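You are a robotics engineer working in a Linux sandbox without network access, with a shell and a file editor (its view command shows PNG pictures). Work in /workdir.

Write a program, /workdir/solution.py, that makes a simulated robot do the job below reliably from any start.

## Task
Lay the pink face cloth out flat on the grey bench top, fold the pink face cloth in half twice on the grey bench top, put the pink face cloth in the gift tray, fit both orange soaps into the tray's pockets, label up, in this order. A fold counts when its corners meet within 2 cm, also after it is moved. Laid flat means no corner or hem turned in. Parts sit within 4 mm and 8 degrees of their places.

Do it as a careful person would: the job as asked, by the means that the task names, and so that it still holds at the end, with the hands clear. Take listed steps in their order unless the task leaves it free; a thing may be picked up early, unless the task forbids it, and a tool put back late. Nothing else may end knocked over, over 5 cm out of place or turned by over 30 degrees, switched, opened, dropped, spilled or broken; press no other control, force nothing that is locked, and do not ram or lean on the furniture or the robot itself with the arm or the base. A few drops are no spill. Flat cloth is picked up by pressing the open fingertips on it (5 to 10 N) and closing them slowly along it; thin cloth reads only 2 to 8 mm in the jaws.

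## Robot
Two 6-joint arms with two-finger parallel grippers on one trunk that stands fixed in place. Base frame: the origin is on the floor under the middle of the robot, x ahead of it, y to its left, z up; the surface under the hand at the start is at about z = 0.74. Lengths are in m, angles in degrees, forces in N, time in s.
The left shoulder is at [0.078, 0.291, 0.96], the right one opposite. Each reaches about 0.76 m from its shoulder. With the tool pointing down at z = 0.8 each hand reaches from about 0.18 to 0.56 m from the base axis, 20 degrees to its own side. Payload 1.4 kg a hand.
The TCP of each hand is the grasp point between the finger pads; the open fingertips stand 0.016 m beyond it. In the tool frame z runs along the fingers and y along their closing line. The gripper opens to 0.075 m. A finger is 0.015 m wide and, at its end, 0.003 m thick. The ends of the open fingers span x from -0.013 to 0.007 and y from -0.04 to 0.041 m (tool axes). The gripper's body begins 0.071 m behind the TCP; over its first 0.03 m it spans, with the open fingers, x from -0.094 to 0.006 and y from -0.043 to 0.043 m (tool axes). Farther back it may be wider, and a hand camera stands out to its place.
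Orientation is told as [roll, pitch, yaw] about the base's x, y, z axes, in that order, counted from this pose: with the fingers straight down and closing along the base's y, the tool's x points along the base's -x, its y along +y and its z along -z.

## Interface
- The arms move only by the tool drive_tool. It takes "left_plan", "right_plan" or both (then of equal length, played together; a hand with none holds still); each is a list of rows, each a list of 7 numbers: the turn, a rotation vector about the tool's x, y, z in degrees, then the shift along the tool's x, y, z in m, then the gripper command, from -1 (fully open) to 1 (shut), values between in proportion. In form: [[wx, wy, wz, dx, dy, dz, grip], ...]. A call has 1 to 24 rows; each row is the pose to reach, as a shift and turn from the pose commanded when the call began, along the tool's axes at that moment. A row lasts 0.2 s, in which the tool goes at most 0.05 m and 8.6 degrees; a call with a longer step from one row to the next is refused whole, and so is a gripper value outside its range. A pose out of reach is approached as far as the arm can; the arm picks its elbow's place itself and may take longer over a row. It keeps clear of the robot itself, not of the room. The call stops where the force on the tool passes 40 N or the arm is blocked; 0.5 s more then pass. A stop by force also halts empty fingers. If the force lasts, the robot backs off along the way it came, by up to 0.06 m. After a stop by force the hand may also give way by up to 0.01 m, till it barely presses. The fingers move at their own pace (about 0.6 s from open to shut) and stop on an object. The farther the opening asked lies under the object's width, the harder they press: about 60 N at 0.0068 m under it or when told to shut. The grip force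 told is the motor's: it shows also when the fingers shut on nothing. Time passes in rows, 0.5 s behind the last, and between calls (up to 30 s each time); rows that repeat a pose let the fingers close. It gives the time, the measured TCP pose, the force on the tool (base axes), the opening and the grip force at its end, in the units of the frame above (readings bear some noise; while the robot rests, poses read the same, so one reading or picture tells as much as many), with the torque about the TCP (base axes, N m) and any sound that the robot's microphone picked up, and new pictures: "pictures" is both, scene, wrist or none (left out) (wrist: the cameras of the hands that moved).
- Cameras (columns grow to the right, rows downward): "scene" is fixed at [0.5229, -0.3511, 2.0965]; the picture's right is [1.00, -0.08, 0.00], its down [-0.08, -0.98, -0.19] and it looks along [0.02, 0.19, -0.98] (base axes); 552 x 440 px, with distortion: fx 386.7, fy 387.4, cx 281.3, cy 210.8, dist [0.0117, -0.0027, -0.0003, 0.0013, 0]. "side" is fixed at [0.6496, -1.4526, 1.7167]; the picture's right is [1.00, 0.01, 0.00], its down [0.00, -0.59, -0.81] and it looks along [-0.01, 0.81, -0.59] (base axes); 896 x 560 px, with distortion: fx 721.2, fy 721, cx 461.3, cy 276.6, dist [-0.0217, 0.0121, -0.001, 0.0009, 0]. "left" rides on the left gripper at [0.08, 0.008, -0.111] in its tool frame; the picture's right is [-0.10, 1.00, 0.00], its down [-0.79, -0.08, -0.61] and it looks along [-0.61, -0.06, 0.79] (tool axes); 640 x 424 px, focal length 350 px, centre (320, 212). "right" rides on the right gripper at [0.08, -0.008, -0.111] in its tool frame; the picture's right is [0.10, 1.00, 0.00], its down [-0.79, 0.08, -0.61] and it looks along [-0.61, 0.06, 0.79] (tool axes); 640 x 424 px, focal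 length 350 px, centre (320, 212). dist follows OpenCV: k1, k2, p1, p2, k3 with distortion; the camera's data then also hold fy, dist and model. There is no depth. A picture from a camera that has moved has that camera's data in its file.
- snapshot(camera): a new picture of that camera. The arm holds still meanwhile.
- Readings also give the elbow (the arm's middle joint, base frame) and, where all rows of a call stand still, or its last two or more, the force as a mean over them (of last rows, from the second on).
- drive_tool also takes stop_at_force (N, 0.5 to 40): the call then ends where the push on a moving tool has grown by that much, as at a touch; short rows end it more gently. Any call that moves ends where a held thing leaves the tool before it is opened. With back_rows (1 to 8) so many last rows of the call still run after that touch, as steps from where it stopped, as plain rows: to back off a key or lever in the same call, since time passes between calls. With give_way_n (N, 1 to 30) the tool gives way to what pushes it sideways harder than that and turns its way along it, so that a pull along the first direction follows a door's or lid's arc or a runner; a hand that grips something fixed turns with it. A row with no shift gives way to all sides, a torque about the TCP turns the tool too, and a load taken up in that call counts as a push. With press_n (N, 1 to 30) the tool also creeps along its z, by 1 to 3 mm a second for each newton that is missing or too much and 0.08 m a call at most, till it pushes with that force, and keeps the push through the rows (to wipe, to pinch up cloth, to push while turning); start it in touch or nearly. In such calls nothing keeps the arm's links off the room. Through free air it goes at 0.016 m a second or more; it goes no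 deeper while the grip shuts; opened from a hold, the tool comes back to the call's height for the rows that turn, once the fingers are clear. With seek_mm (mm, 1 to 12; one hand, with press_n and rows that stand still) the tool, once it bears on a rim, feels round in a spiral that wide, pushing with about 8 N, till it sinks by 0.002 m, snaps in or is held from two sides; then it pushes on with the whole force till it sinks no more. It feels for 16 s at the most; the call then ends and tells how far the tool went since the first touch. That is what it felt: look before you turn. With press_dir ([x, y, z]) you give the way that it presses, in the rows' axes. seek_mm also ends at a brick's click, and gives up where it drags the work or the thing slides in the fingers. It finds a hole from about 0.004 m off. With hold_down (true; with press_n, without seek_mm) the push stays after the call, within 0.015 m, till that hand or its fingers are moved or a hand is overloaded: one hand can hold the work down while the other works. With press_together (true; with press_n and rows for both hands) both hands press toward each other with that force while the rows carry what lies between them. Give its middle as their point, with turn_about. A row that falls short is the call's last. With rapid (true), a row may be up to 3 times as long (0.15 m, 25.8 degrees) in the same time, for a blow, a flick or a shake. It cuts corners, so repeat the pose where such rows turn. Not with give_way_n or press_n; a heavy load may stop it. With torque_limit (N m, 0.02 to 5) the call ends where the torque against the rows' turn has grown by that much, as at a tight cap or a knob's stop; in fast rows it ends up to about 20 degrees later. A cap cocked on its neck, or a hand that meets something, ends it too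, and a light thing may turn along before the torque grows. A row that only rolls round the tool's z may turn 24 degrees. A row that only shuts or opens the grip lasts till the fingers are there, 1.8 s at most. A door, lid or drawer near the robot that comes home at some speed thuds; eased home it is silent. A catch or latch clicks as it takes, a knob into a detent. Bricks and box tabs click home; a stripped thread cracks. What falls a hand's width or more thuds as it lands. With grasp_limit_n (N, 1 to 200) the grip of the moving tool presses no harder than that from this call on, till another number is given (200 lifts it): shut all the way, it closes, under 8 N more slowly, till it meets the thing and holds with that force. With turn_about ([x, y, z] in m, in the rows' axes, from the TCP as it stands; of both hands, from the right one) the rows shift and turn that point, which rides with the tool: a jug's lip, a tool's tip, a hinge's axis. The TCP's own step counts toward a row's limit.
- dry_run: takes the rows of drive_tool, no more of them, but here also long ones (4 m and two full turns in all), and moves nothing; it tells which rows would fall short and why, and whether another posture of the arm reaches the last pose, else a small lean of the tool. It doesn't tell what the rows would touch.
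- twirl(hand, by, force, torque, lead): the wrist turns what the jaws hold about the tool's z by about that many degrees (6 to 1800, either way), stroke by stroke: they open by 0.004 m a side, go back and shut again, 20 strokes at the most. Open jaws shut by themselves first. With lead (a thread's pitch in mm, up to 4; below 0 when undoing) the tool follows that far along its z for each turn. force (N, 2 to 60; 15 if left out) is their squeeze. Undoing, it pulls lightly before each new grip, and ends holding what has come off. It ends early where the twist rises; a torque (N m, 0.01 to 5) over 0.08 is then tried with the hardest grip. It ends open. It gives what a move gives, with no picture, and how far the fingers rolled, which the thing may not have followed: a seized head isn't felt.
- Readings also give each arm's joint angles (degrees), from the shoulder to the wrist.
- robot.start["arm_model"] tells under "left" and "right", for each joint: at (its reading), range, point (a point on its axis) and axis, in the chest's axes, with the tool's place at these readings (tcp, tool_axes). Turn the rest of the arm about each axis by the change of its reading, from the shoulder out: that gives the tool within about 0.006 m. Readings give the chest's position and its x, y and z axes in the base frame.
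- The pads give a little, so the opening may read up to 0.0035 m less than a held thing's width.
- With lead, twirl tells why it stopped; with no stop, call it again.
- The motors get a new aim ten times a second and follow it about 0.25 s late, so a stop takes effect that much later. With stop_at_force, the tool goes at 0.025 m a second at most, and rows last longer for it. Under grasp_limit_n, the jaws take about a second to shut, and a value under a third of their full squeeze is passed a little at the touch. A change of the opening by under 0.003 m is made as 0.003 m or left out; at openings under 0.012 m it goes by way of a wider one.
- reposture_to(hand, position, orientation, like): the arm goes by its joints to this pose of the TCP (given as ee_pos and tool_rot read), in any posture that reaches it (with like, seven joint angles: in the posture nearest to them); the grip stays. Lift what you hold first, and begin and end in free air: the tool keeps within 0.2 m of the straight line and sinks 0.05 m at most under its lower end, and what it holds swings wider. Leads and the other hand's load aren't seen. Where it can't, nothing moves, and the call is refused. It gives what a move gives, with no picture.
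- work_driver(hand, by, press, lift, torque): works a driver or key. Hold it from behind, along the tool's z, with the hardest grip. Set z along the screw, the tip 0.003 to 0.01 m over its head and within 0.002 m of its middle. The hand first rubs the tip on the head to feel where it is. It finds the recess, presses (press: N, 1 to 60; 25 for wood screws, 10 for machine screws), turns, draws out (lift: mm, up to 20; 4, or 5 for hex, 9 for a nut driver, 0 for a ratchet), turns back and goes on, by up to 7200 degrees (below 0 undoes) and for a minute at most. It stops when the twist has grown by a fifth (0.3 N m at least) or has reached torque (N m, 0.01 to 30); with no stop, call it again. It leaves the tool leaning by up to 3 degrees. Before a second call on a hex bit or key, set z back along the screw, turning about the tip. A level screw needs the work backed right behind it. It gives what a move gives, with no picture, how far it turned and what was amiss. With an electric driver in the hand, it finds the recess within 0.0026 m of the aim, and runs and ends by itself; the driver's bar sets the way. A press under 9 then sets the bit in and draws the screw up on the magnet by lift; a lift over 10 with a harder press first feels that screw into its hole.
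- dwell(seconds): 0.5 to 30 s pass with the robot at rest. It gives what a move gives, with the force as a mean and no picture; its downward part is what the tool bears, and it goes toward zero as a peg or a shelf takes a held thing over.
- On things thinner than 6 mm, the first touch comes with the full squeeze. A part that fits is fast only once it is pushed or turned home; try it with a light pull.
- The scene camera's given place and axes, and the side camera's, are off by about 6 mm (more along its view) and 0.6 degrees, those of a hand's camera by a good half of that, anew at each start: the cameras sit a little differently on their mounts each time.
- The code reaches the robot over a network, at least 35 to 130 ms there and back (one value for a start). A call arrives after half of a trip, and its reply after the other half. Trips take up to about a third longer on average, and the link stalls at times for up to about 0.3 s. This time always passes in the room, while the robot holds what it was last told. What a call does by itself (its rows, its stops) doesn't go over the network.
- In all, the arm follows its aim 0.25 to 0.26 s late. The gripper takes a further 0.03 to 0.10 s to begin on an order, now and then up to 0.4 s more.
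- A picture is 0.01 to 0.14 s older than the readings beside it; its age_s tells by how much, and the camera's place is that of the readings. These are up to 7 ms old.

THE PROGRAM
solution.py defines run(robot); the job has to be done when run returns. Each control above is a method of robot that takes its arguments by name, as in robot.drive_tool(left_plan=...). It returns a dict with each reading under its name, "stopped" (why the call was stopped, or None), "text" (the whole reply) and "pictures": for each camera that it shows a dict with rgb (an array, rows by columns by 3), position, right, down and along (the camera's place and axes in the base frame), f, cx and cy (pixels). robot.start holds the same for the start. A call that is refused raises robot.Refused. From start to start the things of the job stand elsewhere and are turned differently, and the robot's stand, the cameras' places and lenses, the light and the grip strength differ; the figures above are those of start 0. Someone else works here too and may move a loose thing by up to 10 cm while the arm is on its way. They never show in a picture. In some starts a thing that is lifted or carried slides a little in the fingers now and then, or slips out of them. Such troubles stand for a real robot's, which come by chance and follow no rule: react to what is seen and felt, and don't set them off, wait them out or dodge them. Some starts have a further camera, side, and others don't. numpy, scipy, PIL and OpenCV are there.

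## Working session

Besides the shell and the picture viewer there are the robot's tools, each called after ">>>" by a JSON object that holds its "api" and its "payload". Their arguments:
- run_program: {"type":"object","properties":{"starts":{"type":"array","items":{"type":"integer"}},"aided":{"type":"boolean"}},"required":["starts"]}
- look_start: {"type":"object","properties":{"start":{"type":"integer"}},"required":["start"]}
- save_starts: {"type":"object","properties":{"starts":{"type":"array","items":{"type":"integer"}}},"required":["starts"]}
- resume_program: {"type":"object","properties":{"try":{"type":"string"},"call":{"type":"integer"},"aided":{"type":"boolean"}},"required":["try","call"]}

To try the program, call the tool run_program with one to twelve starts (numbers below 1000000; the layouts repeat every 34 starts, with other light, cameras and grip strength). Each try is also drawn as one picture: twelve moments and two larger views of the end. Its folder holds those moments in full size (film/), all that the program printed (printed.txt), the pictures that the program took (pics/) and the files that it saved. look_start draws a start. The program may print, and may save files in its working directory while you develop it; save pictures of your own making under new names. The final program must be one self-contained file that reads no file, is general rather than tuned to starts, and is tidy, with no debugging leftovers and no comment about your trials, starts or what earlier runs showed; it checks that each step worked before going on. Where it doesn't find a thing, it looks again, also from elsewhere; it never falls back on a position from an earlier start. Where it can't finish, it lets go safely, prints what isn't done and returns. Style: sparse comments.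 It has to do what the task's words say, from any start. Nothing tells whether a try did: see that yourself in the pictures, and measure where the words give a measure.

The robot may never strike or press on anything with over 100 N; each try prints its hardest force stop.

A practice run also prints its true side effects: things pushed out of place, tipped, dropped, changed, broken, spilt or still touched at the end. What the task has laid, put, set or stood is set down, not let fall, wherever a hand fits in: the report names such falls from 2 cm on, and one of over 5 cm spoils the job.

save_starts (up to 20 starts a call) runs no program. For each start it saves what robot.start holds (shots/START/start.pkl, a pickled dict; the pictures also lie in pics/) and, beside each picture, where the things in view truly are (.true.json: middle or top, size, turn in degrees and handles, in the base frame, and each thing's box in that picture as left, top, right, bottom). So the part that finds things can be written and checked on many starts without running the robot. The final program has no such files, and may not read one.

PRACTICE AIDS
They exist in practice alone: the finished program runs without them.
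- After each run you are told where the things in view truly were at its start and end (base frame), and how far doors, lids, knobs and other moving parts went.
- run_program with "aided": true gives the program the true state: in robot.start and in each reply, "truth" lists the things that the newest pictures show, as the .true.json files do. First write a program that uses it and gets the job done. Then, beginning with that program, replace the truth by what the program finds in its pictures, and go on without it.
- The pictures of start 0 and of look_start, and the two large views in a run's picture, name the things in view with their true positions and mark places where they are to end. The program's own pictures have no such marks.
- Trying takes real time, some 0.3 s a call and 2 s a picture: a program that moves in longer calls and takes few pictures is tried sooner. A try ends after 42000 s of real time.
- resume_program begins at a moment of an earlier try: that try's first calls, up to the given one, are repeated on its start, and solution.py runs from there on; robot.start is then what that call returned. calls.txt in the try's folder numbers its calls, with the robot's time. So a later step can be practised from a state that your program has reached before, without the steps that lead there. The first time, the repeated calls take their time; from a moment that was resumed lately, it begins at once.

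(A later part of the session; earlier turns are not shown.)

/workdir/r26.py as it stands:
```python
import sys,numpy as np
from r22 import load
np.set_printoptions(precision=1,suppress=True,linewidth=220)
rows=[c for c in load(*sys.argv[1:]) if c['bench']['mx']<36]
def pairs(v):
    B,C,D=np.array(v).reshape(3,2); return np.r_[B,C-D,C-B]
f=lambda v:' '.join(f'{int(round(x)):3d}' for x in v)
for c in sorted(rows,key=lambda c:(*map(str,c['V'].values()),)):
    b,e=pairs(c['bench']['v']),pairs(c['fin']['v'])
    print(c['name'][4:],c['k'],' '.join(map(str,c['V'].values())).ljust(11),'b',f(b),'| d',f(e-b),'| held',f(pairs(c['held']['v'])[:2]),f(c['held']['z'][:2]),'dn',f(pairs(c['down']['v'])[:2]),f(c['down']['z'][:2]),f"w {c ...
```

```bash
cd /workdir; cat src/x26.py; python3 r25.py 044 045 046 047 050 051 2>&1 | tail -50; python3 r26.py 051
```

```text
def swivel(self, outline):
    rig, hand = self.rig, 'left'
    quad, u, v = self.frame_of(outline)
    centre = quad.mean(0)
    at, yaw, spin = centre + 0.012 * u, bearing(u) - 65, 90 - bearing(u)
    to = self.place(0.07, (centre - self.near) @ left_of(self.ahead)) + 0.012 * left_of(self.ahead)
    turns = self.steady(hand, (at, yaw, 0), (to, yaw + spin, 0))
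    spot = Spot(at, centre, turns[0]); spot.radius = 0.06
    if self.hover(quad, {hand: spot}, 0.055, 4):
        self.carry({hand: [(at, 0.012)]}, {hand: turns[0]}, 0.01)
        self.carry({hand: [(at, 0.009)]}, {hand: turns[0]}, push=VAR['pushs'], hold=1, pictures='wrist'); dev_state('pressed',u,v)
        self.carry({hand: [(to, 0.009)]}, {hand: turns[1]}, 0.01, push=VAR['pushs'], hold=1, pictures='wrist')
        self.carry({hand: [(to, 0.009), (to, 0.04)]}, {hand: turns[1]}, 0.015)
    self.let_go([hand])
def spine_stow(self, outline):
    log('STOW')
    rig, hand = self.rig, 'right'
    quad, u, v = self.frame_of(outline)
    bite = VAR['d3']
    edge = quad[0] + VAR['s3'] * unit(quad[1] - quad[0]); at = edge + bite * u
    azimuth = bearing(self.tray[0] - base_of(hand)) - 30

    def landing(tray, at):
        trail, overhang = heading(azimuth + wrap(bearing(tray[1][:, 0]) - azimuth, 90)), quad.mean(0) - at
        return points_of(tray, BED)[:2] - (overhang @ u + VAR['back3']) * trail - (overhang @ v) * left_of(trail), trail

    end, trail = landing(self.tray, at)
    poses = (at, bearing(v), 0), (at - 0.03 * u, bearing(v), -8), (at, bearing(v), -40), (end, bearing(trail) + 90, -40)
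    turns = self.steady(hand, *poses, least=0) or self.steady(hand, *poses[:3])
    if not turns:
        raise Failed('the folded cloth is out of reach')
    log('  pitch', round(math.degrees(math.asin(-turns[0][2, 0]))), 'trail', bearing(trail))
    spot = Spot(at, edge, turns[0], u, VAR['step3']); spot.radius = 0.05; VAR['most'] = 0.64

    def down(tray, stops):
        end, trail = landing(tray, spot.at)
        return ({hand: [(end + x * trail, *rest) for x, *rest in stops]},
                {hand: rz(math.radians(bearing(trail) - bearing(u))) @ spot.stop(0, 0)[3]})

    rig.travel({hand: self.paths(*down(self.tray, [(0.02, 0.1)]))[hand][0][:2]}, 0.06, hold=1, pictures='wrist')
    shift = np.r_[self.shift[hand], 0]
    seen = sight_tray(rig.hand_view(hand), (self.tray[0] + shift, self.tray[1]))
    log('  tray', None if seen is None else (seen[0] - self.tray[0] - shift) * 1000); DBG.clear()
    if self.pinch(quad, {hand: spot}, min(bite + 0.026, SPAN), 4, True, push=VAR['push3']):
        tray = self.tray if seen is None else (seen[0] - np.r_[self.shift[hand], 0], seen[1])
        rig.stay([hand], pictures='wrist')
        dev_gaps('held', u, v)
        if (self.carry({hand: [(spot.at + 0.005 * u, 0.05), (spot.at + 0.03 * u, 0.11), (spot.at + 0.04 * u, 0.175)]},
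                       {hand: spot.stop(0, 0)[3]}, pictures='wrist') and not dev_gaps('up', u, v)
                and self.carry(*down(tray, [(VAR['down'][0][0], 0.175)]), 0.025, hold=1, pictures='wrist')):
            end, trail = landing(tray, spot.at); VAR['uv'] = trail, left_of(trail); dev_gaps('over', *VAR['uv'])
            for stop in VAR['down']:
                self.carry(*down(tray, [stop]), 0.014, pictures='wrist'); dev_gaps('down', *VAR['uv'])
            pin = Spot(end, None, rz(math.radians(bearing(trail) - bearing(u))) @ spot.R, trail, VAR['unstep3'])
            pin.trim, width = spot.trim, bite + 0.01
            dev_show(rig, hand, 'low')
            self.unroll({hand: pin}, VAR['low3'], width, lambda w: 0.0, VAR['unpush'])
    self.let_go([hand], 0.05)
def main(robot):
    dev_reply(robot.start); defaults()
    VAR.update(d3=0.04, s3=0.055, back3=0.0, unstep3=0.01, low3=0.01, pushs=5.0, down=[(0.155,0.14),(0.11,0.128),(0.075,0.11),(0.045,0.085),(0.02,0.055),(0.0,0.022)])
    rig=Rig(robot); dev_resync(rig); job=Cloth(rig)
    o=job.look(); q,u,v=job.frame_of(o)
    oc=np.array(TRUTH['pink face cloth']['own_corners']); A,B,C,D=np.argsort(oc[:,2]); VAR['pairs']=dict(left=(C,D),right=(B,A)); VAR['order']=[C,B,A,D]; dev_state('fold2',v*-1,u)
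    swivel(job,o); o=job.look(); q,u,v=job.frame_of(o); dev_state('swivel',u,v); log('frame',bearing(u),q.mean(0))
    spine_stow(job,o); o=job.look(); dev_state('stow',*VAR['uv']); log('off centre',np.array(VAR['uv'])@(o.centre-points_of(job.tray,BED)[:2]),'area',o.area/CLOTH**2); dev_side(rig)
45 {'ds2': (np.float64(-7.0), np.float64(4.2)), 'ms2': (np.float64(139.0), np.float64(4.3)), 'sL2': (np.float64(135.5), np.float64(5.0)), 'sR2': (np.float64(142.5), np.float64(4.6)), 'ds3': (np.float64(-5.3), np.float64(5.8)), 'ms3': (np.float64(138.2), np.float64(2.2)), 'sL3': (np.float64(135.6), np.float64(4.0)), 'sR3': (np.float64(140.9), np.float64(3.2)), 'ds4': (np.float64(-2.0), np.float64(5.3)), 'ms4': (np.float64(129.9), np.float64(1.9)), 'sL4': (np.float64(128.9), np.float64(3.5)), 'sR4': (np.float64(130.8), np.float64(3.1)), 'pin_y': (np.float64(-13.6), np.float64(5.0)), 'pin_d': (np.float64(-16.7), np.float64(7.0)), 'pin_m': (np.float64(-46.9), np.float64(7.2)), 'swing': (np.float64(-16.6), np.float64(9.3)), 'biteL': (np.float64(36.0), np.float64(2.9)), 'biteR': (np.float64(37.7), np.float64(2.6)), 'gy': (np.float64(1.8), np.float64(6.0)), 'wid': (np.float64(253.8), np.float64(8.0))}
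gdiff 2.4 9.3 ds2:-0.44 ms2:0.02 sL2:-0.16 sR2:0.22 ds3:-0.46 ms3:-0.24 sL3:-0.47 sR3:0.25 ds4:-0.70 ms4:-0.28 sL4:-0.69 sR4:0.43 pin_y:-0.41 pin_d:-0.02 pin_m:-0.16 swing:0.08 biteL:-0.06 biteR:0.10 gy:-0.25 wid:-0.10
    ['ds2'] [ 2.42 -0.97] 8.838917047910513
    ['ds3'] [ 2.42 -0.75] 8.6610129048355
    ['ds4'] [ 2.42 -1.22] 7.049672129634964
    ['ds2', 'ds3'] [ 2.42 -0.52 -0.49] 8.772864893012525
    ['ds2', 'ds3', 'ds4'] [ 2.42 -0.01 -0.19 -1.11] 7.340232450847819
    ['ds2', 'ds3', 'pin_y', 'pin_d'] [ 2.42 -0.56 -0.39 -0.69 -0.07] 8.35045145505364
    ['ds4', 'pin_y', 'pin_d'] [ 2.42 -1.17 -0.43  0.16] 6.938992058419749
    ['ms3', 'ms4', 'pin_m', 'ds4'] [ 2.42 -0.7  -0.77  0.07 -1.16] 7.073364576157298
o -10.9 4.2 ds2:0.52 ms2:0.04 sL2:0.25 sR2:-0.20 ds3:0.63 ms3:0.09 sL3:0.51 sR3:-0.50 ds4:0.59 ms4:0.16 sL4:0.54 sR4:-0.41 pin_y:0.39 pin_d:0.14 pin_m:0.04 swing:0.02 biteL:0.10 biteR:0.01 gy:0.23 wid:-0.12
    ['ds2'] [-10.87   0.51] 3.6971403664976283
    ['ds3'] [-10.87   0.46] 3.3690612052500457
    ['ds4'] [-10.87   0.46] 3.5052164430305264
    ['ds2', 'ds3'] [-10.87   0.18   0.37] 3.38710835403619
    ['ds2', 'ds3', 'ds4'] [-10.87   0.06   0.3    0.26] 3.251752996814828
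    ['ds2', 'ds3', 'pin_y', 'pin_d'] [-10.87   0.17   0.34   0.27   0.1 ] 3.203525779598428
    ['ds4', 'pin_y', 'pin_d'] [-10.87   0.4    0.21   0.02] 3.584297821582626
    ['ms3', 'ms4', 'pin_m', 'ds4'] [-10.87   0.09   0.19  -0.03   0.45] 3.794853218087866
gmean -3.7 3.8 ds2:0.06 ms2:0.52 sL2:0.48 sR2:0.46 ds3:0.24 ms3:0.28 sL3:0.33 sR3:-0.02 ds4:-0.30 ms4:-0.19 sL4:-0.33 sR4:0.14 pin_y:-0.04 pin_d:-0.17 pin_m:0.43 swing:0.01 biteL:0.26 biteR:0.05 gy:-0.09 wid:-0.28
    ['ds2'] [-3.7   0.05] 4.035055784549383
    ['ds3'] [-3.7   0.16] 3.8707628123860083
    ['ds4'] [-3.7  -0.21] 3.8475004755576805
    ['ds2', 'ds3'] [-3.7  -0.17  0.24] 3.9355937209717338
    ['ds2', 'ds3', 'ds4'] [-3.7   0.04  0.37 -0.45] 3.464889880233805
    ['ds2', 'ds3', 'pin_y', 'pin_d'] [-3.7  -0.15  0.24 -0.07 -0.09] 4.044389468852559
    ['ds4', 'pin_y', 'pin_d'] [-3.7  -0.2   0.02 -0.06] 4.030498278077007
    ['ms3', 'ms4', 'pin_m', 'ds4'] [-3.7   0.07 -0.83  0.31 -0.19] 3.3109827487773056
gL -2.5 7.2 ds2:-0.25 ms2:0.30 sL2:0.15 sR2:0.39 ds3:-0.17 ms3:-0.01 sL3:-0.13 sR3:0.15 ds4:-0.61 ms4:-0.29 sL4:-0.62 sR4:0.35 pin_y:-0.29 pin_d:-0.11 pin_m:0.12 swing:0.05 biteL:0.10 biteR:0.09 gy:-0.21 wid:-0.22
    ['ds2'] [-2.49 -0.43] 7.2950985257453
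    ['ds3'] [-2.49 -0.21] 7.357035856881305
    ['ds4'] [-2.49 -0.82] 5.9828494710770705
    ['ds2', 'ds3'] [-2.49 -0.43 -0.  ] 7.435129313397096
    ['ds2', 'ds3', 'ds4'] [-2.49  0.04  0.28 -1.  ] 6.001198830857579
    ['ds2', 'ds3', 'pin_y', 'pin_d'] [-2.49 -0.43  0.05 -0.42 -0.12] 7.366255553409112
    ['ds4', 'pin_y', 'pin_d'] [-2.49 -0.78 -0.19  0.02] 6.1946935264178595
    ['ms3', 'ms4', 'pin_m', 'ds4'] [-2.49 -0.28 -1.22  0.35 -0.77] 5.741191463542678
gR -4.9 4.6 ds2:0.49 ms2:0.41 sL2:0.56 sR2:0.16 ds3:0.66 ms3:0.48 sL3:0.74 sR3:-0.27 ds4:0.45 ms4:0.12 sL4:0.41 sR4:-0.31 pin_y:0.39 pin_d:-0.12 pin_m:0.51 swing:-0.07 biteL:0.27 biteR:-0.06 gy:0.18 wid:-0.14
    ['ds2'] [-4.91  0.54] 4.290467941663374
    ['ds3'] [-4.91  0.53] 3.6532458401984353
    ['ds4'] [-4.91  0.4 ] 4.319834556200269
    ['ds2', 'ds3'] [-4.91  0.09  0.49] 3.7653986750002115
    ['ds2', 'ds3', 'ds4'] [-4.91  0.04  0.46  0.1 ] 3.8647176576105253
    ['ds2', 'ds3', 'pin_y', 'pin_d'] [-4.91  0.13  0.43  0.27 -0.05] 3.649311061694263
    ['ds4', 'pin_y', 'pin_d'] [-4.91  0.38  0.23 -0.13] 4.265021716981789
    ['ms3', 'ms4', 'pin_m', 'ds4'] [-4.91  0.42 -0.45  0.28  0.39] 3.7390075311457958
108 0 long back   b  -4   0 -14   5   0   8 | d  -8   5  -1   2  -1   0 | held   5  -1   3  12 dn   8  -2  15  28 w 10.4 10.1 ez  8.4 in -2.6  6.3
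110 7 long back   b   2   2 -15  11  11   5 | d -13   7  -1   1   6  -2 | held   4  -1   3  14 dn   3   0  20  34 w 10.7 10.1 ez  0.9 in -0.8 -1.0
113 1 long back   b -10   6 -15  15   5   6 | d  -6   2  -2  -4  -2  -2 | held   8   1   7  11 dn  11  -8  16  32 w 10.4  9.9 ez  2.4 in -1.9  4.5
122 3 long back   b   8  -5 -22  16   0   6 | d  -6  -1   3   1   5  -1 | held  -5 -12   3  20 dn  -4 -11  19  38 w 11.2 10.7 ez  4.8 in -3.3 -2.1
129 3 long back   b -20   8 -15  13  17   3 | d  -4   0   0  -2  -2   0 | held  -1   7  11  10 dn  -4   7  26  28 w  9.0  8.3 ez  6.0 in  0.3  2.1
131 3 long back   b -15  15 -11  18  16  10 | d   2  -6  -3   0  -6   2 | held  -2  11  11   9 dn  -5  11  25  27 w  8.6  8.3 ez  6.1 in -3.2 -1.1
137 4 long back   b -10  -2 -17   8   2   2 | d  -8  -3   4   1   0   0 | held   1  -5   3  11 dn  12  -9   3  26 w  9.6  9.0 ez 10.6 in -0.8 -1.4
138 0 long back   b -13   3  -7  -5   1   2 | d  -3  -4   4   6   0  -4 | held   9  -5   3  13 dn   8  -4  19  31 w  8.6  8.3 ez  3.9 in -3.5  1.8
206 0 long back   b -12   4 -11  -8  -2   0 | d  -1  11   4   2   0  -1 | held   5  -5   3  15 dn   5  -3  20  36 w 10.3  9.7 ez  3.4 in -0.2 -4.3
214 2 long back   b -15  -7 -16   6   7  -7 | d  -4  -1   2  -2  -4   4 | held  -5  -3   3   6 dn  -1  -4  20  24 w  8.3  7.9 ez 11.1 in -4.1  2.3
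108 6 long fast   b  -7  10 -16  10   0   6 | d   3  -1   3   1  -2   1 | held   3   7   3  12 dn   4   8  23  33 w 10.4 10.1 ez  9.0 in -0.1 -0.0
110 5 long fast   b  -3   7 -12   9  10   9 | d   6  -2   0   2  -2  -1 | held   5   2   3  13 dn   5   3  25  34 w 10.0  9.7 ez  1.4 in -3.2 -0.2
122 1 long fast   b -13   2 -19  15  -6  10 | d  17  -9   7   5   7   0 | held  -5   0  11  16 dn  -5  -1  29  36 w  9.4  8.8 ez  4.7 in  0.6 -0.6
129 1 long fast   b  -8   3 -17  10   4  12 | d  -7  -1   2  -1   1  -3 | held   6  -9   3  13 dn   8 -11  17  31 w  9.9  9.0 ez  6.1 in -1.1 -1.6
131 1 long fast   b  -8  13 -12  22   5  10 | d  -7   3   2  -1  -2   4 | held   8   6   6  13 dn  12   5  20  31 w  8.8  8.3 ez  6.4 in -4.7  0.4
137 2 long fast   b -12   0 -15   5   0   5 | d   0   1   0  -2  -2  -1 | held  -5   3   3   5 dn  -4   2  15  21 w 10.8 10.5 ez  9.8 in -0.4  2.6
140 1 long fast   b  18   2 -25   7 -10  13 | d   6   0   1  -1  -3   1 | held  18  -7   3  17 dn  21  -7  17  29 w  8.8  7.9 ez  8.0 in -3.7  3.1
206 6 long fast   b  -9  16  -1  -3  12  -6 | d  -4   4   2  -1   0  -1 | held  13   8   3  12 dn  11   9  26  32 w  9.2  8.4 ez  4.9 in -0.3  0.5
214 0 long fast   b -11   5 -12   1   1   2 | d  -5  -5  -2   5  -1  -2 | held   4  -2   7  14 dn   3  -2  17  29 w  8.3  8.0 ez  8.2 in -3.2 -0.3
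108 2 long high   b  -5   0 -15  12  -5   3 | d  -8   4   1   0   7   0 | held  -4  -1   4   3 dn  -5  -1  29  28 w 12.6 12.2 ez  7.2 in -2.1 -1.0
110 1 long high   b  -7   1 -15  17   0  11 | d  -7   7   0  -1  -1  -1 | held  -3   2   3   5 dn  -4   4  22  25 w  9.4  9.1 ez  2.1 in -4.5 -1.1
113 3 long high   b -14  11 -17  14  -3   7 | d -11   8   2   3  10  -3 | held   1  11  10   8 dn   2  11  37  35 w 10.7  9.9 ez  0.8 in -0.2  2.6
129 5 long high   b -15  16 -13   7  20   5 | d  -7   4  -2   2   4  -2 | held   1  12   8   9 dn   0  13  29  31 w  9.0  8.3 ez  6.7 in -0.5  2.1
131 5 long high   b  -8   6 -14  16   9  13 | d  -5   8   2   1   6   1 | held  -2  12   4   3 dn  -3  11  24  24 w  9.9  9.4 ez  5.3 in -0.0  0.3
137 6 long high   b -19   0 -16   8   7   2 | d -50  33   5  -6   1   1 | held  -7   1   5   7 dn -46  46   3  24 w  8.1  7.8 ez 11.7 in -2.5 -1.0
138 2 long high   b -20   0  -3   2   6  -3 | d  -4   2   1   0   1   0 | held  -2  -2   4   8 dn  -2   1  25  32 w  8.4  7.8 ez  3.6 in -3.3 -0.1
206 2 long high   b -12  14  -3  -7  -3   1 | d -11   9   0   5   5  -2 | held   4  12   7   6 dn   4  11  36  33 w  9.7  9.5 ez  4.3 in -1.9 -3.8
108 4 long pin    b -13   6 -17  11  -1   6 | d  -7   7   3   4   1   2 | held   9   5   7  10 dn   7   5  15  24 w  8.3  7.9 ez 11.4 in -1.4  1.2
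110 3 long pin    b -21   8 -17  13  12   6 | d   0   5   4   0   0  -2 | held   2   6   3   9 dn   3   4  22  29 w  9.2  8.6 ez  1.9 in -1.3 -3.0
113 5 long pin    b -22  13 -12  13   8   1 | d  -6  -1   0   2   1  -3 | held  -1  10   6   6 dn   9  -1   9  30 w  9.1  8.6 ez  3.1 in  1.8  2.4
137 0 long pin    b  -7  -3 -13   0   2   4 | d  -5   4  -5   6  -5   0 | held   1   0   3  14 dn   2  -3   9  26 w 10.2  9.6 ez  9.4 in -1.2  3.4
205 0 long pin    b  -7   1 -16   5  -2   3 | d  -7  -6   0  10   0   1 | held   5  -7   3  11 dn   7 -13   9  27 w  9.7  8.9 ez 11.0 in -4.4 -0.4
206 4 long pin    b  -8  15   2  -6   0  -1 | d -14   0  -4   3  11  -5 | held   6  -1   3  12 dn   9  -1  23  30 w 10.5  9.7 ez  3.8 in  0.7 -0.4
108 5 short back  b -20  13 -14  15   0   8 | d  13  -3  -2  -5   0  -2 | held  -3   8  11   9 dn  -3   7  26  28 w  9.4  9.0 ez  9.6 in -3.0  0.0
110 4 short back  b -21  13 -13  13  12   4 | d  18  -6   1  -4  -2   5 | held   1  12   8   6 dn   1  11  25  23 w  8.5  8.1 ez  3.3 in -4.5 -1.0
113 6 short back  b -28  12 -12  15   9  -2 | d  -8  26   0  -1  -6  -2 | held  -9   9   5  12 dn -20  39   4  23 w  7.5  7.3 ez  5.1 in -2.1 -2.2
122 0 short back  b  -7   4 -14  13   1   9 | d  -6  -2  -5   2  -7   1 | held   1  -1   3   9 dn   2  -3  20  29 w 10.4  9.6 ez  3.5 in -3.6 -0.2
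129 0 short back  b  -5  -1 -14   8  -1  11 | d  -3   4  -3   2   5   1 | held  -5  -2   3  13 dn  -1  -2  18  30 w 11.2 10.6 ez  4.6 in  0.2  0.4
131 0 short back  b  -7  10 -12  16  -1  11 | d  -1   3   0   6   6  -1 | held   1   7   4  15 dn   2   7  23  36 w 10.4  9.9 ez  3.6 in  0.2 -0.3
137 1 short back  b -12   1 -18   6  -3   4 | d   0  -1   3  -1   3   1 | held  -5   0   3   5 dn  -5   1  17  20 w 10.2 10.2 ez 10.1 in -1.8  3.3
140 0 short back  b  -6   2 -23  12  -8  17 | d  24   0  -2  -5  -2  -4 | held   4  -4   3  11 dn   6  -5  19  28 w 10.4  9.5 ez  8.4 in -2.0  3.8
205 1 short back  b -14  -5 -16  15  -2   4 | d -23  46  -5  -1 -11  -3 | held  -6  -2   3   4 dn -28  40   4  18 w  8.5  7.9 ez 11.9 in -2.7 -2.2
206 5 short back  b -22  15  -2  -3  11  -6 | d  13   1   1   0   1   0 | held   1  13  11   7 dn  -4  12  28  23 w  8.8  8.4 ez  5.0 in -1.3  1.7
108 3 short fast  b -13   4 -14  12   2   3 | d   0   2  -3  -1  -3   3 | held  -2   3   3   4 dn   7  -2  13  19 w  9.7  8.6 ez  8.7 in -3.6  1.3
110 2 short fast  b -14   8 -15  16  -1  10 | d  -7   0  -2  -3  13  -4 | held   3  -3   3  10 dn   5  -6  19  31 w  8.8  8.3 ez  1.9 in -1.6 -1.3
113 4 short fast  b -25  19 -15  17   7   4 | d   3  -6   3  -4   1  -3 | held -16  17   4   5 dn   3   2   5  22 w  8.3  7.8 ez  6.8 in -4.9  6.0
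131 6 short fast  b -13  14 -12  17  15  14 | d   6  -6   0  -1  10  -7 | held   1  11  15  11 dn  -3  12  30  30 w  8.8  8.6 ez  5.7 in -1.2  1.0
138 3 short fast  b -24   2  -2   2   7  -3 | d -16  37  -1   0  -7   2 | held  -4   2   2   5 dn  -7  30   3  24 w  8.3  7.6 ez  3.9 in -4.2  4.9
206 3 short fast  b -23  23  -3  -2   2  -1 | d  15  -8   5  -4  -2   0 | held   3  14   5  11 dn  12  18  21  29 w  8.8  8.4 ez  7.3 in -0.8  0.3
110 6 short high  b   3   5 -12  11   8   8 | d  -1  -3  -3   0   3  -3 | held   4  -3   3  12 dn   1   2  31  44 w 10.4 10.1 ez  0.5 in -1.7 -3.4
113 0 short high  b  -8   5 -17  14   2   3 | d  -2   1   2   1   3   3 | held   4  -8   3  14 dn   2  -7  27  44 w 10.1  9.6 ez  1.1 in -0.2  1.1
122 2 short high  b   4  -7 -12  20   1  10 | d   4   2 -10  -4  -1  -4 | held   2 -14   3  18 dn   2 -14  23  41 w 11.2 10.9 ez  6.4 in -3.1  1.1
129 2 short high  b -15   2 -15   9   5   9 | d  -5   6   0   4  12  -6 | held  -4   3   6   8 dn   9  -5  24  35 w  9.3  8.3 ez  6.6 in -1.7 -1.4
131 2 short high  b -15  16 -10  21   3  14 | d   0  -1  -1  -3  13  -4 | held  10  10   7  15 dn   8  11  32  37 w  8.6  8.3 ez  7.9 in -3.6 -0.3
137 3 short high  b -12   1 -15   3  -2   4 | d   2  -3  -2   5   4  -2 | held   2  -1   3   9 dn   9  -8  24  28 w  9.3  9.0 ez 10.6 in -2.6  0.6
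214 1 short high  b -16   0 -14   6   0   0 | d   1  -7  -2   0   7  -7 | held   2  -7   3   8 dn   2  -8  19  34 w  9.8  9.6 ez  8.4 in -4.0 -1.4
108 1 short pin   b -12   5 -15   7  -1   8 | d   7  -5   0   5  -4  -5 | held  -4   5   3   8 dn  -3   5  22  28 w 10.1  9.7 ez  8.6 in  0.5 -0.9
110 0 short pin   b  -4  -3 -16  11   0   8 | d  -3   4   1   6   0   3 | held  -5  -2   6  13 dn  -4  -2  19  28 w  9.4  9.0 ez  2.0 in -4.3  0.8
113 2 short pin   b -16   8 -17  11   3   4 | d   2   3   0   3  -6   3 | held  -2   8   9   6 dn  -3   9  31  29 w  8.8  8.6 ez  2.8 in -0.5  2.3
122 4 short pin   b   2  -6 -19  17   5   5 | d   6  -4  -2  -1   2  -1 | held   2 -14   3   8 dn   1 -14  19  29 w 10.9  9.9 ez  3.3 in -2.6 -1.5
129 4 short pin   b -24   8 -15  11  15   3 | d   9   8   2  -4   5   2 | held  -4   4   9   7 dn  -6   6  25  25 w  8.0  7.7 ez  6.9 in -1.7  2.4
131 4 short pin   b -13   9 -14  18  10  12 | d   5  -3   0  -2  -1   1 | held  -1  10   4   5 dn  -8  12  39  26 w  9.4  8.6 ez  8.6 in -1.3  0.3
137 5 short pin   b -18  -5 -13   9   2   2 | d  -1   5  -3  -1   5   0 | held  -3  -6  13   9 dn  -3  -6  26  26 w  9.6  9.3 ez 11.5 in -0.6 -0.8
138 1 short pin   b -16  -1  -3   1   1  -2 | d  -4   1   0   1   5  -1 | held  -4  -4   7  11 dn   0  -1  20  26 w  8.1  7.6 ez  6.2 in -4.6  1.3
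206 1 short pin   b -13  15  -7  -6  -2  -1 | d   1  -1   4  -1  -1   2 | held   1   9  11  10 dn   0   9  32  31 w 10.3 10.1 ez  3.8 in  1.2  2.8
214 3 short pin   b -19  -8 -14   4   3  -3 | d -19  43   2   2  -3   4 | held   4  -1   4  11 dn -13  48   3  27 w  8.1  7.8 ez 11.2 in -1.4  2.3
```

```bash
cd /workdir; cat r20.py; python3 r20.py 045 046 047 050; diff <(sed -n '/def first_fold/,/def second_fold/p' runs/046_start110/solution.py 2>/dev/null || true) <(sed -n '/def first_fold/,/def second_fold/p' src/e_cloth.py); ls -d runs/04[4-7]*|tr '\n' ' '
```

```text
import re,glob,sys,numpy as np
def nums(s): return [float(x) for x in re.findall(r'-?\d+\.?\d*',s)]
def st(l):
    m=re.search(r'B\[(.*?)\] C\[(.*?)\] D\[(.*?)\] max=(\d+) z \[(.*?)\] A \[(.*?)\] top (\d+)',l)
    return None if not m else dict(v=nums(m[1])+nums(m[2])+nums(m[3]),mx=int(m[4]),z=nums(m[5]),A=nums(m[6]),top=int(m[7]))
rows=[]
for r in sys.argv[1:]:
  for f in sorted(glob.glob(f'runs/{r}_start*/log.txt')):
    L=open(f).read().split('\n'); cur=None; last=None
    for l in L:
        if l.startswith('ST fold2') or l.startswith('ST stow') and cur is None: last=st(l) or last
        if l=='STOW': cur=dict(name=f.split('/')[1].replace('_start','_'),bench=last,car=[],again=0)
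        elif cur is not None:
            if l.startswith('  plans'): cur['plan']=min(eval(l[7:]))[1:] if eval(l[7:]) else None
            if l.startswith('NOTE again'): cur['again']+=1
            if l.startswith('  gauge'): cur['g']=nums(l)
            if l.startswith('  LEVEL'): cur['lv']=nums(l)[1:]
            if l.startswith('  pinch'): cur['ez']=nums(l.split('e=')[1])[2]; cur['w']=nums(l.split('w=')[1])[0]*1000; cur['roll']=nums(l.split('rot=')[1])
            if l.startswith('  carry'): cur['car'].append((nums(l.split('e=')[1])[:3],nums(l.split('w=')[1])[0]*1000,nums(l.split('rot=')[1])[:3]))
            if l.startswith('ST held'): cur['held']=st(l)
            if l.startswith('ST down'): cur['down']=st(l); cur['dn']=cur['car'][-1]
            if l.startswith('ST stow'): cur['fin']=last=st(l)
            if l.startswith('BED'):
                cur['bed']=nums(l)
                if cur.get('down') and cur['bench']: rows.append(cur)
                cur=None
if __name__=='__main__':
  f=lambda v:' '.join(f'{int(round(x)):3d}' for x in v)
  for c in sorted(rows,key=lambda c:c['fin']['mx']):
    print(f"{c['name']:8s} bench {f(c['bench']['v'])} | fin {f(c['fin']['v'])} mx {c['fin']['mx']:2d} top {c['fin']['top']} | w {c['w']:4.1f} {c['dn'][1]:4.1f} ez {c['ez']:4.1f} in {c['g'][0]:4.1f} sd {c['g'][1]:4.1f} zA {c['held']['z'][0]:2.0f} {c['down']['z'][0]:2.0f} p{c['plan']} yaw {c['dn'][2][2]:4.0f} ar {c['bed'][4]}")
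047_129  bench  -6   1  -4   3   8   6 | fin  -3   0  -3   1  11  -3 mx 14 top 49 | w 11.2 10.2 ez  3.3 in -0.4 sd -0.1 zA  2 29 p(0, 180) yaw  -21 ar 0.246
047_131  bench -19  13 -11  10 -10  31 | fin  -4  -2   3  -8   4   6 mx 14 top 48 | w  8.3  7.8 ez  4.9 in -1.6 sd  3.5 zA  3 28 p(2, 270) yaw  -91 ar 0.254
050_140  bench -13   9 -13   8  -4   8 | fin  -8   6 -12   8  -9   7 mx 14 top 46 | w 11.2 10.3 ez  7.7 in  3.6 sd -1.2 zA  4 26 p(8, 180) yaw    5 ar 0.253
047_130  bench -14  11 -12   9  -5  11 | fin  -8  12 -11  11  -7   6 mx 15 top 42 | w  8.6  8.1 ez  4.9 in -2.6 sd  5.9 zA  9 38 p(8, 270) yaw  -79 ar 0.255
050_206  bench -14   4  -9   6  -2   7 | fin  -8  -8 -12  -9  -9 -10 mx 15 top 45 | w  8.4  8.0 ez  4.9 in -1.1 sd  1.6 zA  9 32 p(12, 270) yaw  -18 ar 0.258
046_104  bench -12   1 -14  10  -1  18 | fin -11  -3  -9  -1   5   0 mx 16 top 47 | w  9.6  9.2 ez  3.6 in -3.7 sd  0.3 zA  3 29 p(10, 270) yaw  -17 ar 0.26
046_113  bench -11   7  -8  17   5  17 | fin  -3  -1  -8   8   5   1 mx 16 top 49 | w 10.4  9.9 ez  1.4 in -3.2 sd -0.8 zA  3 25 p(10, 180) yaw    7 ar 0.257
047_124  bench  -8   2 -11   5   3  17 | fin  -7   3 -11  10   5  14 mx 16 top 44 | w  8.3  7.9 ez  6.3 in -3.8 sd -1.3 zA  5 37 p(2, 270) yaw  -36 ar 0.275
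047_127  bench  -5  -2  -6   6   8   3 | fin   1  -7  -3   3  12  -2 mx 16 top 45 | w 10.0  9.5 ez  8.2 in -2.3 sd -3.5 zA  3 27 p(2, 270) yaw    1 ar 0.249
047_132  bench  -4  -5  -4  -1  13   7 | fin  -3  -5 -13   4   3   3 mx 16 top 44 | w 10.4  9.6 ez  8.8 in  0.0 sd  0.2 zA  5 30 p(16, 0) yaw    3 ar 0.258
050_137  bench -10   0 -11   4   2   2 | fin  -4  -8 -11   2   5  -3 mx 16 top 44 | w  9.3  8.7 ez 10.8 in -4.3 sd  0.5 zA  3 28 p(6, 180) yaw   -0 ar 0.247
050_138  bench -11   6 -10   4   0  -4 | fin   4   0  -5   1   7 -10 mx 16 top 48 | w 10.9 10.4 ez  3.9 in  0.7 sd  3.0 zA  3 26 p(12, 270) yaw  -18 ar 0.266
050_205  bench -10   2 -11   2   3   4 | fin  -3  -9  -3  -4  11 -11 mx 16 top 44 | w 10.0  8.9 ez 10.4 in -2.7 sd -1.6 zA  6 31 p(12, 180) yaw   -3 ar 0.26
046_122  bench  -9   4  -8  14   5  11 | fin   0  -5  -2   1  13  -7 mx 17 top 50 | w  9.9  9.6 ez  2.9 in -1.7 sd  3.0 zA  3 26 p(12, 180) yaw   -1 ar 0.249
047_134  bench -10   8 -10   9   4   1 | fin  -8  11  -9  10   4  -2 mx 17 top 47 | w  9.1  8.6 ez  4.2 in -1.7 sd  0.5 zA  3 21 p(4, 270) yaw  -21 ar 0.265
045_69   bench -11   2 -10   2   5   0 | fin  -6   1 -12   6   5   0 mx 18 top 47 | w 10.8 10.3 ez 13.4 in -1.3 sd -2.2 zA  3 31 p(8, 180) yaw   -2 ar 0.251
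046_121  bench -12   6   0   3   1   7 | fin  -9   7   7   3   9   4 mx 18 top 54 | w  9.0  8.6 ez  7.8 in  2.8 sd -1.8 zA  3 30 p(0, 0) yaw  -20 ar 0.254
046_123  bench -17   6  -8   2  -6  18 | fin   6 -14   6 -17  10  -7 mx 18 top 52 | w  8.3  7.8 ez  7.0 in -2.9 sd  0.5 zA  4 31 p(0, 180) yaw  -18 ar 0.244
045_84   bench  -1 -11 -14 -16   4 -13 | fin   6 -13 -12 -15   2 -19 mx 19 top 46 | w  9.2  7.0 ez  7.4 in -3.4 sd -1.3 zA  6 29 p(20, 180) yaw  -80 ar 0.265
046_106  bench -12  10 -10  16   0  18 | fin -16 -11 -13 -12  -1 -11 mx 19 top 47 | w  9.0  8.6 ez  8.3 in -2.3 sd  3.0 zA  3  9 p(6, 180) yaw    4 ar 0.263
046_108  bench  -5   0  -3  -3  14  -7 | fin  -1  -3   0  -4  14 -13 mx 19 top 47 | w 10.4 10.1 ez 10.7 in  1.4 sd -0.2 zA  6 19 p(8, 270) yaw    7 ar 0.259
047_126  bench  -2   5   0   2  14  -2 | fin   6  -1   3   2  18  -5 mx 19 top 42 | w 10.2  9.9 ez  1.4 in -4.4 sd -1.0 zA  3 28 p(6, 180) yaw  -75 ar 0.249
046_110  bench  -7  -1  -5   2  11  -5 | fin   2  -3   0   2  17  -9 mx 20 top 47 | w 11.3 10.8 ez  0.1 in  0.2 sd  4.5 zA  3 28 p(0, 270) yaw  -18 ar 0.256
046_112  bench  -8   9  -9  12   4   6 | fin  -8   5  -9   6   7  -6 mx 20 top 49 | w 11.8 10.4 ez  8.1 in  0.2 sd -1.6 zA  3 21 p(6, 180) yaw  -50 ar 0.256
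047_135  bench -15  10 -12  12  -7  12 | fin  -8  11 -12  16  -8  14 mx 20 top 43 | w  8.6  8.1 ez  9.5 in -2.3 sd  1.9 zA  9 39 p(4, 180) yaw  -33 ar 0.282
045_83   bench  -6  -4  -8   2   7  -7 | fin -11 -13 -18  -6  -5 -20 mx 21 top 52 | w  8.6  8.4 ez 10.4 in  1.4 sd -2.0 zA  8 27 p(20, 180) yaw  -32 ar 0.231
050_131  bench -12  13  -7  20  -5  21 | fin   0  10   9  19   9  16 mx 21 top 44 | w  8.8  8.6 ez  4.4 in -1.4 sd  2.1 zA  4 42 p(12, 0) yaw   -7 ar 0.288
050_213  bench -17  12  -8  -5  -5   9 | fin -12  18 -11  -1  -9   6 mx 22 top 47 | w 10.6  8.7 ez  2.9 in  1.9 sd -2.5 zA  3 27 p(38, 270) yaw   10 ar 0.266
045_80   bench  -6  -4  -5 -20   6 -19 | fin -11  -2 -11 -20   0 -21 mx 23 top 53 | w  9.0  8.5 ez 11.6 in -3.8 sd -1.1 zA  9 34 p(2, 180) yaw    8 ar 0.242
045_68   bench  -9  -9  -6 -15   9 -10 | fin -12  -4  -5 -15   8 -17 mx 24 top 57 | w 11.3 10.6 ez  5.0 in -0.9 sd  1.9 zA  4 31 p(8, 270) yaw  -32 ar 0.245
050_207  bench  -8   5  -8   9   6  12 | fin -22   5 -24   0 -10  -1 mx 24 top 56 | w  9.0  8.1 ez 10.6 in -1.1 sd -0.3 zA  3 26 p(8, 180) yaw  -52 ar 0.224
050_214  bench -10   7  -7   3   4  -1 | fin -14   9 -10   2   4  -8 mx 24 top 49 | w 10.1  9.5 ez  7.7 in -1.3 sd  0.6 zA  3 30 p(4, 180) yaw  -52 ar 0.26
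045_82   bench -14  -3 -14  -4  -7   9 | fin  -5 -12 -21 -13 -18  -6 mx 25 top 42 | w  8.5  8.0 ez  5.4 in -3.7 sd  4.2 zA  7 23 p(20, 270) yaw  -55 ar 0.255
046_119  bench  -8   3  -7   8   8  -1 | fin -22  -2 -24  -7 -12 -20 mx 25 top 65 | w 10.0  9.3 ez 16.8 in  1.1 sd -0.4 zA  6 20 p(18, 270) yaw  -10 ar 0.218
050_125  bench  -3   2  -1   9  13  -9 | fin  -6   4  -5   9   7 -13 mx 25 top 50 | w  9.2  8.4 ez  7.2 in -4.0 sd  1.0 zA  3 20 p(14, 180) yaw  -50 ar 0.259
050_128  bench  -8   6  -8   9   5   6 | fin  -8   5   0   1  15  -8 mx 26 top 61 | w 10.0  9.2 ez  5.8 in -4.2 sd  2.4 zA  4 29 p(12, 0) yaw  -16 ar 0.238
045_75   bench -15   2 -17 -10  -9   7 | fin  -8  -8 -23 -13 -15  -5 mx 27 top 47 | w  8.5  7.6 ez  5.8 in -1.4 sd -2.9 zA  7 23 p(8, 180) yaw  -30 ar 0.265
045_92   bench  -5  10 -12  -4  -1 -14 | fin  -8   2 -18  -9  -1 -25 mx 28 top 53 | w  9.7  9.1 ez  2.2 in -3.1 sd  0.6 zA 15 36 p(18, 270) yaw    7 ar 0.244
046_107  bench  -1  -5   1 -15  25 -21 | fin  -7  -6  -6 -15  11 -30 mx 32 top 47 | w 11.0  9.9 ez  4.3 in  1.1 sd -5.1 zA  8 33 p(14, 180) yaw  -29 ar 0.255
050_139  bench  -9   4 -12  -8  -2  -2 | fin -16  -2 -30 -12 -19 -15 mx 32 top 45 | w  8.4  8.0 ez 12.8 in -1.5 sd  2.8 zA  9 26 p(6, 180) yaw  -52 ar 0.251
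045_94   bench   3 -20  -6 -23   8 -20 | fin -21 -13 -27 -18 -11 -23 mx 33 top 51 | w  8.4  8.1 ez  6.9 in -4.0 sd -0.3 zA  7 35 p(16, 0) yaw  -19 ar 0.255
045_99   bench  -8 -11 -14 -19   3   5 | fin -17 -13 -29 -19 -14  -8 mx 34 top 57 | w  8.4  7.7 ez 15.6 in  2.4 sd  1.3 zA  9 44 p(20, 180) yaw  -28 ar 0.247
045_77   bench -12   6 -23  -8 -13  -6 | fin -16  25 -37  19 -33  20 mx 41 top 46 | w  8.5  7.5 ez  4.0 in  0.3 sd -1.9 zA  6 33 p(18, 180) yaw  -67 ar 0.277
046_115  bench -16   8 -10  11  14  11 | fin -11   8 -16   8  21 -10 mx 41 top 51 | w 10.5  9.9 ez  4.0 in  2.5 sd  2.5 zA  4 25 p(12, 180) yaw    2 ar 0.243
045_71   bench  -1  -8 -15 -13   2  -8 | fin -53 -64 -74 -65 -59 -63 mx 98 top 64 | w 10.4  6.8 ez 15.6 in -2.9 sd  0.6 zA  3  8 p(14, 180) yaw  -58 ar 0.24
15c15
<             ends[hand] = marks[hand] - short * u + (grip @ v - 0.015) * v
---
>             ends[hand] = marks[hand] - short * u + (grip @ v - 0.014) * v
18,21c18,21
<             self.lay_on(slid, marks, ends, turns, u, 1, [([(0.101, 0.085), (0.091, 0.06)], 0.06, 0.006, None, 0),
<                                                          ([(0.062, 0.075), (0.04, 0.068)], 0.04, 0.02, 0.1375, 1.3),
<                                                          ([(0.04, 0.068)], 0.03, 0.025, 0.1364, 1.2),
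<                                                          ([(0.022, 0.055), (0.012, 0.04)], 0.02, 0.025, 0.129, 0.3)])
---
>             self.lay_on(slid, marks, ends, turns, u, 1, [([(0.101, 0.085), (0.091, 0.06)], 0.06, 0.4, None, 0),
>                                                          ([(0.062, 0.075), (0.04, 0.068)], 0.04, 0.9, 0.1375, 1.3),
>                                                          ([(0.04, 0.068)], 0.03, 0.95, 0.1364, 1.2),
>                                                          ([(0.022, 0.055), (0.012, 0.04)], 0.02, 0.95, 0.129, 0.3)])
runs/044_start10 runs/044_start19 runs/044_start2 runs/044_start29 runs/044_start36 runs/044_start38 runs/044_start39 runs/044_start4 runs/044_start44 runs/044_start5 runs/044_start53 runs/044_start63 runs/045_start68 runs/045_start69 runs/045_start71 runs/045_start75 runs/045_start77 runs/045_start80 runs/045_start82 runs/045_start83 runs/045_start84 runs/045_start92 runs/045_start94 runs/045_start99 runs/046_start104 runs/046_start106 runs/046_start107 runs/046_start108 runs/046_start110 runs/046_start112 runs/046_start113 runs/046_start115 runs/046_start119 runs/046_start121 runs/046_start122 runs/046_start123 runs/047_start124 runs/047_start125 runs/047_start126 runs/047_start127 runs/047_start128 runs/047_start129 runs/047_start130 runs/047_start131 runs/047_start132 runs/047_start133 runs/047_start134 runs/047_start135 
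```

```bash
cd /workdir; for d in runs/02[7-9]_* runs/03[0-7]_*; do [ -f $d/solution.py ] && echo "$d $(grep -oE 'def (spine_stow|flip_stow|near_stow|ridge_stow|trial|jpinch|halve|mid_fold)' $d/solution.py | tr '\n' ' ')"; done | grep def; for d in $(grep -l 'def spine_stow' runs/0*/solution.py | xargs -n1 dirname); do echo == $d; grep -E "^ST|pinch|off centre|EXC" $d/log.txt | cut -c1-170; done; cat src/x23.py
```

```text
runs/029_start4 def halve 
runs/030_start4 def jpinch 
runs/031_start4 def trial 
runs/032_start4 def trial 
runs/033_start10 def ridge_stow 
runs/034_start10 def near_stow 
runs/035_start10 def trial 
runs/036_start10 def flip_stow 
runs/037_start10 def spine_stow 
== runs/037_start10
ST fold2 B[8, 0] C[7, 8] D[-6, -5] max=18 z [3, 8, 14, 27] A [8, 478] top 43 t=179
ST pressed B[0, -7] C[8, -6] D[-4, 9] max=19 z [3, 8, 15, 27] A [478, -8] top 43 t=191
ST swivel B[7, 1] C[5, 9] D[-10, -1] max=18 z [3, 8, 15, 26] A [446, 156] top 41 t=201
STOW
  pinch   t=227 r p=[0.351 0.086 0.759] e=[-1.8 12.1  8.6] rot=[-49. -32. 116.] F=[-5. -3. 13.] w=0.0088 ff=51.3
ST held B[8, 1] C[6, 9] D[-14, 3] max=22 z [3, 8, 15, 25] A [457, 170] top 40 t=228
ST up B[14, 17] C[28, 20] D[40, 25] max=47 z [42, 54, 66, 100] A [378, 145] top 188 t=231
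ST over B[15, 16] C[25, 18] D[39, 25] max=46 z [42, 52, 63, 97] A [607, 339] top 187 t=235
ST down B[13, 14] C[22, 16] D[33, 23] max=40 z [3, 13, 24, 58] A [614, 338] top 148 t=237
ST down B[11, 4] C[15, 2] D[2, 6] max=16 z [4, 12, 24, 49] A [620, 355] top 132 t=238
ST down B[7, 3] C[6, 1] D[-17, 6] max=24 z [16, 28, 45, 55] A [624, 356] top 114 t=239
ST down B[3, 2] C[1, -1] D[-22, 4] max=24 z [8, 14, 23, 28] A [589, 359] top 95 t=241
ST down B[2, 1] C[-2, -1] D[-26, 4] max=28 z [8, 15, 24, 29] A [589, 359] top 66 t=242
ST down B[-1, 1] C[-6, 0] D[-29, 4] max=30 z [8, 15, 24, 28] A [589, 359] top 44 t=243
ST stow B[0, 1] C[-4, 0] D[-27, 5] max=28 z [8, 15, 24, 28] A [588, 358] top 42 t=252
off centre [ 0.023 -0.011] area 0.2725949335512338

def near_stow(self, outline):
    log('STOW')
    rig, hand = self.rig, 'right'
    quad, u, v = self.frame_of(outline)
    bite = VAR['d3']
    at = quad[1] + VAR['s3'] * unit(quad[0] - quad[1]) + bite * u
    azimuth = bearing(self.tray[0] - base_of(hand)) - 30

    def landing(tray, at):
        trail, overhang = heading(azimuth + wrap(bearing(tray[1][:, 0]) - azimuth, 90)), quad.mean(0) - at
        return points_of(tray, BED)[:2] - (overhang @ u + VAR['back3']) * trail - (overhang @ v) * left_of(trail), trail

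    end, trail = landing(self.tray, at)
    poses = (at, bearing(v), 0), (at - 0.03 * u, bearing(v), -8), (at, bearing(v), -44), (end, bearing(trail) + 90, -VAR['out3'])
    turns = self.steady(hand, *poses, least=VAR['least3']) or self.steady(hand, *poses[:3])
    if not turns:
        raise Failed('the folded cloth is out of reach')
    log('  pitch', round(math.degrees(math.asin(-turns[0][2, 0]))), 'trail', bearing(trail))
    spot = Spot(at, quad[1] + 0.02 * v, turns[0], u, VAR['step3'])
    leant = turn_of(-math.radians(VAR['out3']) * np.r_[v, 0]) @ spot.R

    def down(tray, stops):
        end, trail = landing(tray, spot.at)
        return ({hand: [(end + x * trail, *rest) for x, *rest in stops]},
                {hand: rz(math.radians(bearing(trail) - bearing(u))) @ leant})

    rig.travel({hand: self.paths(*down(self.tray, [(0.02, 0.1)]))[hand][0][:2]}, 0.06, hold=1, pictures='wrist')
    shift = np.r_[self.shift[hand], 0]
    seen = sight_tray(rig.hand_view(hand), (self.tray[0] + shift, self.tray[1]))
    log('  tray', None if seen is None else (seen[0] - self.tray[0] - shift) * 1000); DBG.clear()
    if self.pinch(quad, {hand: spot}, min(bite + 0.022, SPAN), 4, True, push=VAR['push3']):
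        tray = self.tray if seen is None else (seen[0] - np.r_[self.shift[hand], 0], seen[1])
        rig.stay([hand], pictures='wrist')
        dev_gaps('held', u, v)
        if (self.carry({hand: [(spot.at + 0.005 * u, 0.05, None, spot.stop(0, 0)[3]), (spot.at + 0.025 * u, 0.1), (spot.at + 0.02 * u, 0.15)]},
                       {hand: leant}, pictures='wrist') and not dev_gaps('up', u, v)
                and self.carry(*down(tray, [(VAR['down'][0][0], 0.15)]), 0.025, hold=1, pictures='wrist')):
            dev_side(rig)
            end, trail = landing(tray, spot.at); VAR['uv'] = trail, left_of(trail); dev_gaps('over', *VAR['uv'])
            for stop in VAR['down'][1:]:
                self.carry(*down(tray, [stop]), 0.014, hold=1, pictures='wrist'); dev_gaps('down', *VAR['uv'])
            pin = Spot(end, None, rz(math.radians(bearing(trail) - bearing(u))) @ spot.R, trail, VAR['unstep3'])
            pin.trim, width = spot.trim, bite + 0.016
            self.carry({hand: [pin.stop(0.011, VAR['low3'] + 0.007)[:2] + (None, pin.stop(0.011, 0)[3])]}, None, 0.008, hold=1, pictures='wrist')
            dev_gaps('low', *VAR['uv']); dev_show(rig, hand, 'low')
            self.unroll({hand: pin}, VAR['low3'], width, lambda w: 0.0, VAR['unpush'])
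    self.let_go([hand], 0.05)
def main(robot):
    dev_reply(robot.start); defaults()
    VAR.update(d3=0.045, s3=0.055, out3=42, least3=0, back3=0.0, unstep3=0.012, low3=0.008, down=[(0.06,0.15),(0.055,0.105),(0.035,0.07),(0.012,0.046),(0.002,0.032)])
    rig=Rig(robot); dev_resync(rig); job=Cloth(rig)
    o=job.look(); q,u,v=job.frame_of(o)
    oc=np.array(TRUTH['pink face cloth']['own_corners']); A,B,C,D=np.argsort(oc[:,2]); VAR['pairs']=dict(left=(C,D),right=(B,A)); VAR['order']=[C,B,A,D]; dev_state('fold2',u,v)
    near_stow(job,o); o=job.look(); dev_state('stow',*VAR['uv']); log('off centre',np.array(VAR['uv'])@(o.centre-points_of(job.tray,BED)[:2]),'area',o.area/CLOTH**2); dev_side(rig)
```

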